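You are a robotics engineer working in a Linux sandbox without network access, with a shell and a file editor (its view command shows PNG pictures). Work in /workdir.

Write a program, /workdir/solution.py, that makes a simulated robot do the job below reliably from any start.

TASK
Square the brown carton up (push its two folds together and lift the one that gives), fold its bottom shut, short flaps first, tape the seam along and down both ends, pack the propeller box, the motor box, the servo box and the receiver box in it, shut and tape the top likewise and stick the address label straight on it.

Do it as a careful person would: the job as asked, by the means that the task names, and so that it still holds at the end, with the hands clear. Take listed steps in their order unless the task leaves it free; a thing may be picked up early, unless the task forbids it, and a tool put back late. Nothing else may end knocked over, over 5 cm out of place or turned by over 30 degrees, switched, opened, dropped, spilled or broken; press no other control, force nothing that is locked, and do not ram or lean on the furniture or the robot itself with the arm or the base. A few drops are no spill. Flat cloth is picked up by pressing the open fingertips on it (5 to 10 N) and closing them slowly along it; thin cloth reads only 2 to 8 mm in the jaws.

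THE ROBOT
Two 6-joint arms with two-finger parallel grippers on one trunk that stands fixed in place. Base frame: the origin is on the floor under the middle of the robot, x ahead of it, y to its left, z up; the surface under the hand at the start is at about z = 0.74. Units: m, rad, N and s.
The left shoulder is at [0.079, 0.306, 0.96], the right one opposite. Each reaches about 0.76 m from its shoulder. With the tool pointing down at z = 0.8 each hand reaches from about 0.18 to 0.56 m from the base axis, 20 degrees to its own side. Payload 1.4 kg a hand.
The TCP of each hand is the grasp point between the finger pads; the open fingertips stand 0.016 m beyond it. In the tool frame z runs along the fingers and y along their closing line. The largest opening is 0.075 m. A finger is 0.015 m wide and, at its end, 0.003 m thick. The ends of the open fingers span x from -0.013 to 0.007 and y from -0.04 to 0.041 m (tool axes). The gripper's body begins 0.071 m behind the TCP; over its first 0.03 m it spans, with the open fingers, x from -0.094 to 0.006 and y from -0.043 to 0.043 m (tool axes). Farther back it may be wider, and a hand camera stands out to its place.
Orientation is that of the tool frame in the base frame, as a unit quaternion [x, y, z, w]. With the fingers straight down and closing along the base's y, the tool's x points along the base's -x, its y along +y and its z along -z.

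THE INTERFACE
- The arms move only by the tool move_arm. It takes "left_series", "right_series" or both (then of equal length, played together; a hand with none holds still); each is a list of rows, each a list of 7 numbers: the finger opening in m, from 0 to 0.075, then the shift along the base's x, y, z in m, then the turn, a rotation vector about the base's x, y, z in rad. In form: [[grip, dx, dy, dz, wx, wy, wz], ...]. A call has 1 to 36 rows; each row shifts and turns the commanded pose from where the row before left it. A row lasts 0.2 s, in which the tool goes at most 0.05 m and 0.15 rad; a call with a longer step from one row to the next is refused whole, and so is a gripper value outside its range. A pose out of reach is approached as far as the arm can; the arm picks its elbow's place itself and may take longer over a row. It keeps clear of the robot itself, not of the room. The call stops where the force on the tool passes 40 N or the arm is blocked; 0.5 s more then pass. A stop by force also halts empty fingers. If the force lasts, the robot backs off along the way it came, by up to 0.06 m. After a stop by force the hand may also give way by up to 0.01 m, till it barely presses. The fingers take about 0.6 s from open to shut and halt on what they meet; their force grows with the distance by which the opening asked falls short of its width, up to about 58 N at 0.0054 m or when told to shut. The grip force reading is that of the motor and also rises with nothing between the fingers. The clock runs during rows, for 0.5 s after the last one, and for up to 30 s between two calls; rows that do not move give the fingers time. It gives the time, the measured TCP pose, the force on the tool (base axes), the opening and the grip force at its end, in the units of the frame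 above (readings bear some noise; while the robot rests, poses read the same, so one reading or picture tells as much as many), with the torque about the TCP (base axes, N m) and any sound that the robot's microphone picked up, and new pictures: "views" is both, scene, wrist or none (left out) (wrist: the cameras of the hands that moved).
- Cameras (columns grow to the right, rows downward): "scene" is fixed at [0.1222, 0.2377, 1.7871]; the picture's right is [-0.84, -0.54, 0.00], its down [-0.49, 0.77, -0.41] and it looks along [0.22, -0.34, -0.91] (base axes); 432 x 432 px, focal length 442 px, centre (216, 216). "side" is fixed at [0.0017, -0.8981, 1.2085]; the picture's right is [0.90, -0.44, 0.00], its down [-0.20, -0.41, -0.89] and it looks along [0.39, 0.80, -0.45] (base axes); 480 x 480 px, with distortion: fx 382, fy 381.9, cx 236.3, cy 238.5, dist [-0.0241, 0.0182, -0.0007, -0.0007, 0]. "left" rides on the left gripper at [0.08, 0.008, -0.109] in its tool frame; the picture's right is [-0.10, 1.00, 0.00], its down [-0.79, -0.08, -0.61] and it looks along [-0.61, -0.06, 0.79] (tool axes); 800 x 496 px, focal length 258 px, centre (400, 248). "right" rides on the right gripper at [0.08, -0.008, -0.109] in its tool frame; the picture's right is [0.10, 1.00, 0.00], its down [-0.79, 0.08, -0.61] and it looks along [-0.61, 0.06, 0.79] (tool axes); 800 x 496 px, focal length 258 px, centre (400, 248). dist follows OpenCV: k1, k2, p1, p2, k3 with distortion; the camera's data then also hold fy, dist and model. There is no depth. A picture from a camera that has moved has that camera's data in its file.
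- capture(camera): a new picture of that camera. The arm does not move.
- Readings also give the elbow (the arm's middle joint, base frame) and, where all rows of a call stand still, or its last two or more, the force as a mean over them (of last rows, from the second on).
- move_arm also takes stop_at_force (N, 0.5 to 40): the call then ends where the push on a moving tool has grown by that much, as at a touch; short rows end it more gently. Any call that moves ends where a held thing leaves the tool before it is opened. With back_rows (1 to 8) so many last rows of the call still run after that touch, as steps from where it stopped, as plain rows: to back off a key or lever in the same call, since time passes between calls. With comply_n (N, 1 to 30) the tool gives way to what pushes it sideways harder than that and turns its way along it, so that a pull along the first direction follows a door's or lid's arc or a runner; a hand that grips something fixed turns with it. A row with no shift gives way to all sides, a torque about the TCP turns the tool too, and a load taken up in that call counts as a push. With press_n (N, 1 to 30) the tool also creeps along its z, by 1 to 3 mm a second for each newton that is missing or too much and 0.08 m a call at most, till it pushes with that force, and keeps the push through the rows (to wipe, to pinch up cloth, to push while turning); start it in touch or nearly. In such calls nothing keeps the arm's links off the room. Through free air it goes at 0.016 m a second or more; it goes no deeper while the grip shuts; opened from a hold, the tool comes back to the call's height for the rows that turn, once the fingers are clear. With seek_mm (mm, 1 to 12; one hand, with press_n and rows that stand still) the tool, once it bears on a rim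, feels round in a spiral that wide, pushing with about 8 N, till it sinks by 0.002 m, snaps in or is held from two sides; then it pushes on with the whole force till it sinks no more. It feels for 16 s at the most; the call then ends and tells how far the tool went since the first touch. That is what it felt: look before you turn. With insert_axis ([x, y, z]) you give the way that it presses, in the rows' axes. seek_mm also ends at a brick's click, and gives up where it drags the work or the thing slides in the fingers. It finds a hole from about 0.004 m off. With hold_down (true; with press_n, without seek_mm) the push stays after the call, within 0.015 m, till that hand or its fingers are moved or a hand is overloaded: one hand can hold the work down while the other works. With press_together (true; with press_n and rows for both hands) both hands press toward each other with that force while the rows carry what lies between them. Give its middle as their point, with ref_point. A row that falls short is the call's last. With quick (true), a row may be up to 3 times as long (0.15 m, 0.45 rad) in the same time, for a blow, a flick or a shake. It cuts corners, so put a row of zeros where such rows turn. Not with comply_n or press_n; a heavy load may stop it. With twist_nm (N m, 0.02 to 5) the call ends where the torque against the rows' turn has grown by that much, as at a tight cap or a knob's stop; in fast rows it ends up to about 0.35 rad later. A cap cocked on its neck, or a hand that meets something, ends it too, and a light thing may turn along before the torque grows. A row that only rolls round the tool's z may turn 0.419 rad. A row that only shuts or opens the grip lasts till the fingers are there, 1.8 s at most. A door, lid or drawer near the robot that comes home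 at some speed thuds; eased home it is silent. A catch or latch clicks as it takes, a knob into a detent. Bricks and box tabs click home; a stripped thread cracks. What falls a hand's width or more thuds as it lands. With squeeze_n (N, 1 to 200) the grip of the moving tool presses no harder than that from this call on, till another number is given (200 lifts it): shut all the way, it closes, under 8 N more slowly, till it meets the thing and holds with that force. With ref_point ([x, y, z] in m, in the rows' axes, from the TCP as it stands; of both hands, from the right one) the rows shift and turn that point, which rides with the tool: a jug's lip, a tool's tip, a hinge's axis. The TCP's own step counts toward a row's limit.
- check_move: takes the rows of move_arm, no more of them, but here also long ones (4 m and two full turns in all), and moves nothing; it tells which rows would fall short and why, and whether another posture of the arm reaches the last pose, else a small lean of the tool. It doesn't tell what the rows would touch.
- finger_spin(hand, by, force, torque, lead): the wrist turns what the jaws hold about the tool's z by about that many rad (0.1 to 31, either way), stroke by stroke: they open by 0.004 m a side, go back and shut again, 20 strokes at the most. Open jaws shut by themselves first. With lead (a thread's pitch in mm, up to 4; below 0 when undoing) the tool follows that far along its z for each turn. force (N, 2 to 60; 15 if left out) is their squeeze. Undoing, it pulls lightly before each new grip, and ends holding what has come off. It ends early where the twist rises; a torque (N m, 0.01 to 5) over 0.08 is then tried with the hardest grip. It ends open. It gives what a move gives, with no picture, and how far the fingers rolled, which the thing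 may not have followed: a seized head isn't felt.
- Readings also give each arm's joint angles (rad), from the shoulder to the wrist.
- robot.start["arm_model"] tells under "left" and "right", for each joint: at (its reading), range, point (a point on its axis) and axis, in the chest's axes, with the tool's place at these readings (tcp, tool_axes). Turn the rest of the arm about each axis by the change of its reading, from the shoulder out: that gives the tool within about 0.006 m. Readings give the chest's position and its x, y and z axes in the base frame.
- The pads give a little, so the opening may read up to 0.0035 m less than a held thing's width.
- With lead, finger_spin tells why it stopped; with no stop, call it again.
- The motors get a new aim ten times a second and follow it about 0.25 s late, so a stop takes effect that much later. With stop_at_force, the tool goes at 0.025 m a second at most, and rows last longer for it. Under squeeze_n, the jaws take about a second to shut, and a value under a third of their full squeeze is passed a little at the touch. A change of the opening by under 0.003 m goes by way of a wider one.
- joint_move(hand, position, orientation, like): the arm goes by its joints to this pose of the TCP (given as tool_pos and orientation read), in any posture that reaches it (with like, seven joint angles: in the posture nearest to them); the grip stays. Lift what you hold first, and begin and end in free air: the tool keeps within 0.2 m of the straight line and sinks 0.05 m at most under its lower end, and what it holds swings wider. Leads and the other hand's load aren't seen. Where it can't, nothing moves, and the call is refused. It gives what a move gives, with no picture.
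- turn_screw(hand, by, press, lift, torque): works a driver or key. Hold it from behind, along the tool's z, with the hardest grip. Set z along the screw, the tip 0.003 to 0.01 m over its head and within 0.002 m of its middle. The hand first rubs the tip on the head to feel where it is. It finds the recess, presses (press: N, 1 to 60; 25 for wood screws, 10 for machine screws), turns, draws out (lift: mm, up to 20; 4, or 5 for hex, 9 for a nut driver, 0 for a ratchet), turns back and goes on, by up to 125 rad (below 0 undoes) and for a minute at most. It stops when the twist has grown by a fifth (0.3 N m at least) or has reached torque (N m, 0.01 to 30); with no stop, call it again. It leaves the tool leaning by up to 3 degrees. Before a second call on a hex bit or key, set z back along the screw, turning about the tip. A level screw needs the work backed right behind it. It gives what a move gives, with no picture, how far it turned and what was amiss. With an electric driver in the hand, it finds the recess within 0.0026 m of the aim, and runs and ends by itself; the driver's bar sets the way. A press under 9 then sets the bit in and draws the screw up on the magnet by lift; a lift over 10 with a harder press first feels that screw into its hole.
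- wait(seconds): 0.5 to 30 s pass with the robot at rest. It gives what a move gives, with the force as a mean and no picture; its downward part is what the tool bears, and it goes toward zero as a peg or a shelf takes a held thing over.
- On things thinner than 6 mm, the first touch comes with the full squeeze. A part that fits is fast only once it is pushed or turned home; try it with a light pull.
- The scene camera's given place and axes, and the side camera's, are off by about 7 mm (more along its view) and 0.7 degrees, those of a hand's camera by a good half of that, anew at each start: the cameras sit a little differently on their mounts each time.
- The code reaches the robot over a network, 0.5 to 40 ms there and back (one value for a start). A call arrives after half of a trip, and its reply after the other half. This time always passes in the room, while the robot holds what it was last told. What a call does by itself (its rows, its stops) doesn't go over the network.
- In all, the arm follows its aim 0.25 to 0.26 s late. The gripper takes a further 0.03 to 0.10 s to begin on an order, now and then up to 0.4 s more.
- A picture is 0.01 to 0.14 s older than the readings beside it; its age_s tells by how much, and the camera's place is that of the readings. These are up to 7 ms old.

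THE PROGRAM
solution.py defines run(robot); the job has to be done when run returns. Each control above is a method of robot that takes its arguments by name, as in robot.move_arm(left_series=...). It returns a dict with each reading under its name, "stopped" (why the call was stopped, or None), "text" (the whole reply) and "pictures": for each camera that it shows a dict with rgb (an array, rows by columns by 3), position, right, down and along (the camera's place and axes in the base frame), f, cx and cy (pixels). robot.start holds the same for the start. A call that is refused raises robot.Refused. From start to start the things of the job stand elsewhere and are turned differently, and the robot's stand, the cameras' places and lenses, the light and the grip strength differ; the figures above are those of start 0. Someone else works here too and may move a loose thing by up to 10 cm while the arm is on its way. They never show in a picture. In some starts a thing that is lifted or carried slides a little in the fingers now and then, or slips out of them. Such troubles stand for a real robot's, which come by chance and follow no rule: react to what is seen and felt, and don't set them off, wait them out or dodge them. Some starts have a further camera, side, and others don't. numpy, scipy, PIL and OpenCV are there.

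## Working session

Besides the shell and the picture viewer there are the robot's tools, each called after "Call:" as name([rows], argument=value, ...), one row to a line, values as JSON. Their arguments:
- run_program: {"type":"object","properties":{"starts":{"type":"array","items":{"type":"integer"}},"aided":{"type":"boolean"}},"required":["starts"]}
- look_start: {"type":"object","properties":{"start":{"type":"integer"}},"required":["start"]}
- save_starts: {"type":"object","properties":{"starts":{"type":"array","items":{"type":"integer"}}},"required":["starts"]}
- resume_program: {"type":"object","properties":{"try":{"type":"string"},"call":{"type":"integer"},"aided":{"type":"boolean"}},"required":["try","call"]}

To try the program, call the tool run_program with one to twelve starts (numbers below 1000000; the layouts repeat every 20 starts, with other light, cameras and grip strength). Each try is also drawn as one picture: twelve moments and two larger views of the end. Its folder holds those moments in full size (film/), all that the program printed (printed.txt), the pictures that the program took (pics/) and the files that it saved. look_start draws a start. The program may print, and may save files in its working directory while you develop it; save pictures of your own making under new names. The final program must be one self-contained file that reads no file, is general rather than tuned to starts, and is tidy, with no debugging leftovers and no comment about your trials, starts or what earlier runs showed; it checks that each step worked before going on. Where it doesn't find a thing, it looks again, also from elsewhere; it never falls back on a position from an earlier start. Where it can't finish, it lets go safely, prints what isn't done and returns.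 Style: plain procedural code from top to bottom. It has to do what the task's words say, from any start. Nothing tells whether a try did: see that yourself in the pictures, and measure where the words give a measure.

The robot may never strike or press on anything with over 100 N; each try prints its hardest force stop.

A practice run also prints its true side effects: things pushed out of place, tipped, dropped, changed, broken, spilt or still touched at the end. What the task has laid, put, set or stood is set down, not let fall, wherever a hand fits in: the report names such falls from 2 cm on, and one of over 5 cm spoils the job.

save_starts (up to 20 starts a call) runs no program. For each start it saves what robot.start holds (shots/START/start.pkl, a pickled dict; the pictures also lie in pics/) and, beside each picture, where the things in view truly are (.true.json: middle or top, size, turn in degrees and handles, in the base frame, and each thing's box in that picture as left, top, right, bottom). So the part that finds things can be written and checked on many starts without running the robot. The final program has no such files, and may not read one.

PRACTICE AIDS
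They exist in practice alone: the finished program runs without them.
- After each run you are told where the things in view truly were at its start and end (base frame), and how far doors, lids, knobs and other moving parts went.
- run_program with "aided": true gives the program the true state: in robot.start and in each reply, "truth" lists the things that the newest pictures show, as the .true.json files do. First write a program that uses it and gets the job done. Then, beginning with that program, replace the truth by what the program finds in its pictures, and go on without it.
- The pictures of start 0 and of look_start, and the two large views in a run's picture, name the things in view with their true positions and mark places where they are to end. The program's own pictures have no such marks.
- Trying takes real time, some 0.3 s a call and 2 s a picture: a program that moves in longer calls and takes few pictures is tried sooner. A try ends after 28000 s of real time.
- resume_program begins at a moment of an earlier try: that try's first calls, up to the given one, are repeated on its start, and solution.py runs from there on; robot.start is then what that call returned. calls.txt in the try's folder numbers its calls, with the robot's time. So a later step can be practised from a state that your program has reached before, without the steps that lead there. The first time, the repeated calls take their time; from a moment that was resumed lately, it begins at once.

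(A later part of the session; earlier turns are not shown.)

```bash
cd /workdir; ls; ls dev; wc -l dev/*.py | tail -50; cat dev/build.py
```

```text
dev
dev_old
pics
runs
shots
solution.py
start0
tmp
D
G
L
V
__pycache__
body.py
build.py
cam.py
carry.py
clear.py
core.py
data.py
data2.py
devtools.py
dry.py
e.py
ed.py
fit.py
flaps.py
handle.py
label.py
main.py
mont.py
motion.py
off.py
old
pack.py
plan.py
rd.py
rect.py
see.py
survey.py
t_arms.py
t_box.py
t_cal.py
t_cal3.py
t_cal4.py
t_cal5.py
t_cal6.py
t_cfit.py
t_cfit2.py
t_clamp.py
t_col.py
t_flap.py
t_flat.py
t_fold.py
t_fric.py
t_gun.py
t_gun2.py
t_gun3.py
t_gunfit.py
t_hold.py
t_hold2.py
t_hold3.py
t_lab.py
t_lay.py
t_leaf.py
t_leaf2.py
t_log.py
t_long.py
t_map.py
t_pack.py
t_piv.py
t_pose.py
t_pose2.py
t_pose3.py
t_pose4.py
t_prop.py
t_see.py
t_short.py
t_short2.py
t_tab.py
t_tape.py
t_tint.py
t_top.py
t_tum.py
t_tum2.py
t_vp.py
t_work.py
t_x.py
t_y.py
t_z.py
tape.py
tt.py
wrap.py
    12 dev/t_cal4.py
    28 dev/t_cal5.py
     7 dev/t_cal6.py
    20 dev/t_cfit.py
    12 dev/t_cfit2.py
    31 dev/t_clamp.py
    26 dev/t_col.py
    13 dev/t_flap.py
    11 dev/t_flat.py
    11 dev/t_fold.py
    34 dev/t_fric.py
    22 dev/t_gun.py
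    14 dev/t_gun2.py
    13 dev/t_gun3.py
    13 dev/t_gunfit.py
    34 dev/t_hold.py
    28 dev/t_hold2.py
    21 dev/t_hold3.py
    13 dev/t_lab.py
    18 dev/t_lay.py
    14 dev/t_leaf.py
    14 dev/t_leaf2.py
    14 dev/t_log.py
    22 dev/t_long.py
    28 dev/t_map.py
    13 dev/t_pack.py
    13 dev/t_piv.py
    24 dev/t_pose.py
    29 dev/t_pose2.py
    21 dev/t_pose3.py
    14 dev/t_pose4.py
    20 dev/t_prop.py
    19 dev/t_see.py
    23 dev/t_short.py
    18 dev/t_short2.py
    24 dev/t_tab.py
    23 dev/t_tape.py
    11 dev/t_tint.py
    14 dev/t_top.py
    27 dev/t_tum.py
    21 dev/t_tum2.py
    11 dev/t_vp.py
    35 dev/t_work.py
    10 dev/t_x.py
    17 dev/t_y.py
    12 dev/t_z.py
   146 dev/tape.py
    39 dev/tt.py
    82 dev/wrap.py
  3646 total
"""build.py [final | dev [RUN CALL [extra.py]]]: join the library into /workdir/solution.py."""
import sys,re
D='/workdir/dev/'
PARTS=[('core','Geometry and the arms'),('cam','Cameras'),('body',None),('motion','Moving'),('plan','Finding a free way'),('fit','Fitting outlines to pictures'),
       ('survey','Calibrating on the flat carton'),('see','Finding the things'),('carry','Picking up and putting down'),('handle','Opening and turning the carton'),
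       ('flaps','Folding the flaps'),('tape','Taping'),('pack','Packing'),('label','The label'),('main','The job')]
def joined(debug):
    out=''
    for name,title in PARTS:
        s=open(D+name+'.py').read()
        s=re.sub(r'^from (%s) import \*\n'%'|'.join(p[0] for p in PARTS),'',s,flags=re.M).strip('\n')
        if not debug: s=re.sub(r'^ *DBG.*\n?','',s+'\n',flags=re.M).rstrip('\n')
        out+=('\n\n\n' if out else '')+(f'# {title}\n\n' if title and out else '')+s
    return out+'\n'
if __name__=='__main__':
    if sys.argv[1]=='final': s=joined(False)
    else:
        s=joined(True)+'\n\n'+open(D+'wrap.py').read()
        if len(sys.argv)>2: s+=f'\nRESUME=({sys.argv[2]!r},{int(sys.argv[3])})\n' if sys.argv[2]!='-' else ''
        if len(sys.argv)>4: s+='\n'+open(sys.argv[4]).read()
    compile(s,'solution','exec'); open('/workdir/solution.py','w').write(s); print(len(s.splitlines()),'lines')
```

```bash
cd /workdir/dev; cat core.py cam.py see.py
```

```text
import numpy as np
import cv2
from scipy.spatial.transform import Rotation

TABLE = 0.74
OPEN = 0.075
HANDS = ("left", "right")
X, Y, Z = np.eye(3)
DEGREE = np.pi / 180
S = {}
DBG = [lambda *a: 0]


def unit(v):
    v = np.asarray(v, float)
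    return v / np.linalg.norm(v)


def turn(vec):
    return cv2.Rodrigues(np.asarray(vec, float))[0]


def rot(axis, degrees):
    return turn(unit(axis) * np.radians(degrees))


def rotvec(R):
    return Rotation.from_matrix(R).as_rotvec()


def pose(p, R=np.eye(3)):
    T = np.eye(4)
    T[:3, :3] = R
    T[:3, 3] = p
    return T


def inv(T):
    return pose(-T[:3, :3].T @ T[:3, 3], T[:3, :3].T)


def apply(T, points):
    return np.asarray(points, float) @ T[:3, :3].T + T[:3, 3]


def shifted(T, d):
    return pose(T[:3, 3] + d, T[:3, :3])


def frame(x, y, yaw, z=TABLE):
    return pose([x, y, z], turn(yaw * Z))


def place_of(T):
    return np.array([T[0, 3], T[1, 3], np.arctan2(-T[0, 1], T[1, 1])])


def aim(z, x):
    """Tool axes with the fingers along z and the camera side toward x."""
    z = unit(z)
    y = unit(np.cross(z, x))
    return np.column_stack([np.cross(y, z), y, z])


def blend(A, B, s):
    return pose(A[:3, 3] + s * (B[:3, 3] - A[:3, 3]), turn(s * rotvec(B[:3, :3] @ A[:3, :3].T)) @ A[:3, :3])


def apart(A, B):
    return np.linalg.norm(B[:3, 3] - A[:3, 3]), np.linalg.norm(rotvec(B[:3, :3] @ A[:3, :3].T))


BASE = {"left": np.array([0.06, 0.3, 0.96]), "right": np.array([0.06, -0.3, 0.96])}
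WRIST = np.array([-0.0445, 0.0, -0.1665])
UPPER, FORE, KINK, NECK = 0.264, 0.2523, 0.2403, 0.074
LIMITS = np.array([[-2.5, 2.5], [-1.536, 2.059], [0.035, 3.054], [-1.536, 1.536], [-1.45, 1.45], [-2.059, 2.059]])


def joints(hand, T):
    """Joint angles for a tool pose, and how far (rad) they stay from their ends; below 0 it is out of reach."""
    w = apply(T, WRIST) - BASE[hand]
    yaw = np.arctan2(w[1], w[0])
    R = turn(-yaw * Z) @ T[:3, :3]
    side = np.arcsin(np.clip(R[1, 2], -1, 1))
    pitch = np.arctan2(R[0, 2], R[2, 2])
    if pitch < -0.5:
        pitch += 2 * np.pi
    local = (turn(pitch * Y) @ turn(-side * X)).T @ R
    roll = np.arctan2(local[1, 0], local[0, 0])
    r = np.hypot(w[0], w[1]) - 0.02 - NECK * np.sin(pitch)
    h = w[2] - NECK * np.cos(pitch)
    c = (r * r + h * h - UPPER ** 2 - FORE ** 2) / (2 * UPPER * FORE)
    bend = np.arccos(np.clip(c, -1, 1))
    shoulder = np.arctan2(r, h) - np.arctan2(FORE * np.sin(bend), UPPER + FORE * np.cos(bend))
    q = np.array([yaw, shoulder, bend + KINK, pitch - shoulder - bend - KINK, side, roll])
    room = min((q - LIMITS[:, 0]).min(), (LIMITS[:, 1] - q).min(), (0.97 - c) * 2)
    return q, room


def links(hand, q):
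    """Shoulder, elbow, the two wrist points and the tool pose for these joint angles."""
    Rz = turn(q[0] * Z)
    shoulder = BASE[hand] + Rz @ (0.02 * X)
    elbow = shoulder + Rz @ turn(q[1] * Y) @ (UPPER * Z)
    first = elbow + Rz @ turn((q[1] + q[2] - KINK) * Y) @ (FORE * Z)
    R = Rz @ turn((q[1] + q[2] + q[3]) * Y)
    second = first + R @ (NECK * Z)
    R = R @ turn(-q[4] * X) @ turn(q[5] * Z)
    return shoulder, elbow, first, second, pose(second - R @ WRIST, R)


def jacobian(hand, q):
    """How the TCP's place and turn change with each joint."""
    T = links(hand, q)[-1]
    near = [links(hand, q + 1e-5 * e)[-1] for e in np.eye(6)]
    return np.column_stack([np.r_[N[:3, 3] - T[:3, 3], rotvec(N[:3, :3] @ T[:3, :3].T)] / 1e-5 for N in near])
from core import *


def view_of(picture):
    """A picture with its camera's pose as a matrix."""
    R = np.column_stack([picture["right"], picture["down"], picture["along"]])
    u, _, vt = np.linalg.svd(R)
    return dict(rgb=picture["rgb"], smooth=cv2.GaussianBlur(picture["rgb"].astype(np.float32), (0, 0), 0.6), T=pose(picture["position"], u @ vt),
                f=picture["f"], fy=picture.get("fy", picture["f"]), c=np.array([picture["cx"], picture["cy"]]) - 0.5, dist=picture.get("dist"))


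def project(view, points, T=None):
    T = view["T"] if T is None else T
    p = (np.asarray(points, float) - T[:3, 3]) @ T[:3, :3]
    n = p[..., :2] / np.maximum(p[..., 2:], 0.005)
    if view["dist"] is not None:
        r2 = np.minimum((n ** 2).sum(-1, keepdims=True), 2)
        n = n * (1 + view["dist"][0] * r2 + view["dist"][1] * r2 * r2)
    return n * [view["f"], view["fy"]] + view["c"]


def on_plane(view, pixels, height):
    n = (np.asarray(pixels, float) - view["c"]) / [view["f"], view["fy"]]
    rays = np.concatenate([n, np.ones(n.shape[:-1] + (1,))], -1) @ view["T"][:3, :3].T
    return view["T"][:3, 3] + rays * ((height - view["T"][2, 3]) / np.minimum(rays[..., 2:], -1e-3))


def sample(image, pixels):
    p = np.asarray(pixels, np.float32)
    flat = p.reshape(-1, p.shape[-2], 2) if p.ndim > 2 else p[None]
    out = cv2.remap(image, flat[..., 0], flat[..., 1], cv2.INTER_LINEAR, borderMode=cv2.BORDER_REPLICATE)
    return out.reshape(p.shape[:-1] + image.shape[2:])
from survey import *

BOXES = {"propeller box": ("yellow", (0.14, 0.036, 0.034)), "motor box": ("red", (0.052, 0.052, 0.04)),
         "servo box": ("blue", (0.066, 0.042, 0.036)), "receiver box": ("green", (0.072, 0.044, 0.026))}
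ROLL, ROLLER, HANDLE = np.array([0.033, 0.0096, 0]), np.array([0.138, -0.0525, 0]), -0.0178
GUN_HEIGHT, LABEL_HEIGHT = 0.029, 0.075
END = LONG / 2 + BOARD
SIDES = (-X, X, Y, -Y)


def box_corners(size):
    return np.multiply(size, (-0.5, -0.5, 0)), np.multiply(size, (0.5, 0.5, 1))


def box_faces(lo, hi):
    return cuboid(lo, hi)[[[0, 1, 3, 2], [4, 5, 7, 6], [0, 1, 5, 4], [2, 3, 7, 6], [0, 2, 6, 4], [1, 3, 7, 5]]]


def gun_faces():
    """The red parts of the gun, its handle and hub. x runs along the handle toward the roll, z up from the lying gun's middle."""
    hub = ROLL + 0.025 * Z
    rim = [hub + rot(Z, a) @ (0.0357 * X) for a in range(0, 361, 15)]
    return np.vstack([box_faces((-0.1535, HANDLE - 0.0098, -0.013), (-0.026, HANDLE + 0.0098, 0.013)), [[hub, *rim[k:k + 3]] for k in range(0, 24, 2)]])


def label_faces():
    """The label round its middle. x runs away from the tab that stands out of the feeder."""
    return np.array([[[-0.057, -0.038, 0], [0.057, -0.038, 0], [0.057, 0.038, 0], [-0.057, 0.038, 0]]])


def faces_of(name, size):
    """The coloured faces of a thing that lies at the origin."""
    if name in BOXES:
        return box_faces(*box_corners(size))
    return gun_faces() + GUN_HEIGHT * Z if name == "gun" else label_faces() + LABEL_HEIGHT * Z


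def colour_of(name):
    return BOXES[name][0] if name in BOXES else "red" if name == "gun" else "white"


def thing_blocks(name, T, size=None):
    """What a thing takes up when it lies on the table at T."""
    if name in BOXES:
        return [block(T, *box_corners(size))]
    if name == "label":
        return [block(T, (-0.034, -0.06, 0), (0.088, 0.06, LABEL_HEIGHT)), block(T, (-0.057, -0.038, LABEL_HEIGHT - 0.002), (0, 0.038, LABEL_HEIGHT))]
    return [block(T, (-0.022, -0.045, 0), (0.087, 0.064, 0.058)), block(T, (0.06, -0.066, 0), (0.153, 0, 0.056)),
            block(T, (-0.154, HANDLE - 0.011, 0), (-0.02, HANDLE + 0.011, 0.046))]


def note(name, T, size=None):
    S["things"][name] = T, size
    S["world"][name] = thing_blocks(name, T, size)


def spot(name, views, near, span):
    """Look for a thing on the table in these views, within span of near. Notes it and tells whether it is there."""
    if name in BOXES:
        a, b, c = BOXES[name][1]
        sizes = sorted({(a, b, c), (a, c, b), (b, c, a)}, key=lambda size: size != S["things"].get(name, (None, (a, b, c)))[1])
        shapes = [(size, range(-45, 45, 15) if size[0] == size[1] else range(-90, 90, 15)) for size in sizes if size[2] < 0.08]
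    else:
        shapes = [(None, range(-180, 180, 10) if name == "gun" else range(-80, 81, 10))]
    alike = corners_of(S["world"].get({"motor box": "gun", "gun": "motor box"}.get(name), []))
    views = [dict(view, hidden=view["hidden"] | paint(view, alike, 3)) for view in views]
    colour, found = colour_of(name), []
    for size, yaws in shapes:
        faces, yaws = faces_of(name, size), np.radians(yaws) + near[2]
        place, score = match(views, colour, faces, match(views, colour, faces, near, span, yaws)[0], 0.03, yaws)
        place, share, doubt = fit_shape(views, colour, lambda x: apply(frame(*x), faces), place, [0.02, 0.02, 0.3])
        DBG[0]("spot", name, place, score, share, doubt)
        if score > 0.35 and share > 0.55 and (doubt < (0.004, 0.004, 0.08)).all():
            found.append((share - 0.15 * bool(found), frame(*place), size))
        if share > 0.7:
            break
    if found:
        note(name, *max(found, key=lambda f: f[0])[1:])
    return bool(found)


def vantage(hand, target, distance, elsewhere=0, facing=Z):
    """A pose from which the hand's camera sees the target, which faces that way."""
    chance, clear, home = np.random.default_rng(elsewhere), gauge(hand), joints(hand, parking(hand))[0]
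    now, best = (aimed(hand) @ S["mount"][hand])[:3, 3], (-np.inf, parking(hand))
    for azimuth, slope, roll, down, far in chance.uniform([0, 20, 0, 14, 0.85], [360, 60, 360, 28, 1.25], (400, 5)):
        d = rot(Z, azimuth) @ rot(Y, slope) @ Z * distance * far
        if unit(d) @ facing > 0.5 and np.linalg.norm(target + d - now) > 0.12 * bool(elsewhere):
            T = pose(target + d, aim(-d, Z) @ rot(Z, roll) @ rot(X, -down)) @ inv(S["mount"][hand])
            q, room = joints(hand, T)
            if room > 0.15:
                score = min(clear(*balls(hand, q, OPEN)).min(), 0.06) - 0.006 * np.linalg.norm(q - home)
                best = max(best, (score, T), key=lambda b: b[0])
    return best[1]


def find(names, near):
    """Look for these things round a place, and again from elsewhere and farther off till they are found."""
    for k, side in enumerate((0, 0, 0.2, -0.2, 0.45, -0.45)):
        target = np.array([near[0], np.clip(near[1] + side, -0.6, 0.4), TABLE])
        hand = HANDS[int(target[1] < -0.08)]
        travel(hand, vantage(hand, target, 0.3 + 0.02 * k, k))
        views = [look(hand)]
        park(hand)
        views.insert(0, look("scene"))
        names = [name for name in names if not spot(name, views, np.r_[target[:2], 0], 0.3)]
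        if not names:
            return views
    raise Trouble(f"the {names[0]} is not found")


def table_edges(views):
    """The table's near, left and right edge, as rows (nx, ny, offset)."""
    cells = level_grid(S["carton"], 0.75, TABLE)
    grey = (sum(table_map(view, "table", cells) for view in views) > 0.3).astype(np.uint8)
    near = clearance(world_without("table", "stand", "leaflet"))(cells.reshape(-1, 3))
    parts = cv2.connectedComponents(cv2.morphologyEx(grey | (near < 0.01).reshape(grey.shape), cv2.MORPH_OPEN, np.ones((5, 5))))[1]
    votes = np.where((parts == parts[len(parts) // 2, len(parts) // 2]).ravel() | (near < 0.02), 1, -0.6)
    cells = cells.reshape(-1, 3) - frame(*S["carton"][:3])[:3, 3]

    def edge(n, along, least, most, beyond):
        band = (cells @ n > beyond) & (cells @ along > least) & (cells @ along < most)
        gains = np.cumsum(np.bincount((cells[band] @ n / CELL).astype(int), votes[band]))
        return gains.max(), *n[:2], -gains.argmax() * CELL - n[:2] @ S["carton"][:2]

    fits = [np.array([edge(-x, y, -0.4, 0.4, 0), edge(y, x, -0.15, 0.4, 0.3), edge(-y, x, -0.15, 0.4, 0.3)])
            for x, y, _ in (rot(Z, yaw).T for yaw in range(-35, 36))]
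    return max(fits, key=lambda fit: fit[:, 0] @ (0.3, 1, 1))[:, 1:]


def carton_faces(x):
    """The carton's walls and flaps. x holds its place, its shear, the angles of its upper and its lower flaps, and whether it lies.

    The flaps come in the order near, far, left, right. A lying carton has its upper flaps away from the robot."""
    faces, lying = [], round(x[12])
    for n, upper, lower in zip(SIDES, x[4:8], x[8:12]):
        middle, edge = n * (WIDE / 2 + BOARD, END, 0), np.abs(n[[1, 0, 2]]) * (WIDE / 2 + BOARD, END, 0)
        faces.append([middle + s * edge + z * HIGH / 2 * Z for s, z in ((-1, -1), (1, -1), (1, 1), (-1, 1))])
        for s, angle in ((1, upper), (-1, lower)):
            over = BOARD * np.sin(angle) ** 2 * abs(n[0])
            root, out = middle + s * (HIGH / 2 + over) * Z, (FLAP + over) * (s * np.cos(angle) * Z - np.sin(angle) * n)
            faces.append([root - 0.96 * edge, root + 0.96 * edge, root + 0.96 * edge + out, root - 0.96 * edge + out])
    faces = np.array(faces) @ np.array([[np.cos(x[3]), np.sin(x[3]), 0], Y, Z]) * (1, 1 - 0.026 * np.sin(x[3]) ** 2, 1)
    middle = WIDE / 2 * np.cos(x[3]) + BOARD if lying else rim_height(x) - HIGH / 2
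    return apply(frame(*x[:3]) @ pose(middle * Z, rot(Y, 90 * lying)), faces)


def rim_height(x):
    return HIGH + (BOARD if x[8] > 0.8 else FLAP)


def carton_frame():
    """The carton's frame on the table, and the height of its upper hinges when it stands."""
    return frame(*S["carton"][:3]), rim_height(S["carton"])


def shear():
    return np.degrees(S["carton"][3])


def flaps():
    return np.degrees(S["carton"][4:8])


def lying():
    return S["carton"][12] > 0.5


def expect(place=None, shear=None, upper=None, lower=None, lying=None):
    """Change what is believed of the carton (angles in degrees), and what it takes up."""
    x = S["carton"] = S["carton"].copy()
    for part, value, scale in ((x[:3], place, 1), (x[3:4], shear, DEGREE), (x[4:8], upper, DEGREE), (x[8:12], lower, DEGREE), (x[12:], lying, 1)):
        part[:] = part if value is None else np.multiply(value, scale)
    S["guesses"].insert(0, x)
    S["world"]["carton"] = [block(pose(q.mean(0), aim(np.cross(q[1] - q[0], q[3] - q[0]), q[1] - q[0])), -half, half)
                            for q in carton_faces(x) for half in [np.r_[np.linalg.norm(q[[1, 3]] - q[0], axis=1), BOARD] / 2]]


def fit_carton(views, x, search):
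    """Fit the carton to these views, beginning at x or, with search, at the place round it that suits the first view best."""
    shut = np.abs(x[4:12] - np.pi / 2) < 0.02
    spread = np.r_[0.03, 0.03, 0.2, (0.3 if shut.any() else 10) * DEGREE, np.where(shut, 0.1, [12] * 4 + [2] * 4) * DEGREE, 0.001]
    if search:
        faces = carton_faces(np.r_[0, 0, 0, x[3:]]) - TABLE * Z
        x = np.r_[match(views[:1], "brown", faces, x[:3], 0.18, x[2] + np.radians(np.arange(-42, 43, 6)))[0], x[3:]]
    return fit_shape(views, "brown", carton_faces, x, spread)


def check_things(views):
    """Look for the things that are no longer where they were noted."""
    scene = views[0]
    hidden = scene["hidden"] | paint(scene, carton_faces(S["carton"]), 3)
    for name in ("gun", *BOXES):
        if name in S["world"]:
            T, size = S["things"][name]
            shown = paint(scene, apply(T, faces_of(name, size))) > hidden
            like = tint(scene, colour_of(name))[..., 1][shown]
            if len(like) > 100 and like.mean() < 0.4:
                DBG[0]("moved", name, like.mean())
                if not spot(name, views, place_of(T), 0.15):
                    del S["world"][name]


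def see_carton():
    """Measure the carton from three sides, and tell which of the states expected of it since the last look it is in. Gives the views."""
    for k in range(3):
        for hand in HANDS:
            travel(hand, vantage(hand, np.r_[S["carton"][:2], TABLE + 0.08], 0.38, k))
        views, best = [look(hand) for hand in HANDS], (None, 0)
        park(*HANDS)
        views.insert(0, look("scene"))
        for search in (False, True):
            for x in S["guesses"]:
                if best[1] < 0.85 - 0.1 * search:
                    fit = fit_carton(views, x, search)
                    DBG[0]("guess", x, *fit)
                    best = fit if fit[1] > best[1] + 0.03 else best
        DBG[0]("carton", *best)
        if best[1] > 0.55:
            S["carton"], S["guesses"] = best[0], []
            expect()
            check_things(views)
            return views
    raise Trouble("the carton is not found as it should be")


def check_unmoved():
    """Make sure that no bare table shows where the carton should be."""
    view = look("scene")
    inside = cv2.erode(paint(view, carton_faces(S["carton"])), np.ones((5, 5))) > view["hidden"]
    bare = cv2.morphologyEx((inside & (tint(view, "table")[..., 1] > 0.5)).astype(np.uint8), cv2.MORPH_OPEN, np.ones((3, 3))).sum()
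    DBG[0]("bare", bare)
    require(bare < 80, "the carton has moved")
```

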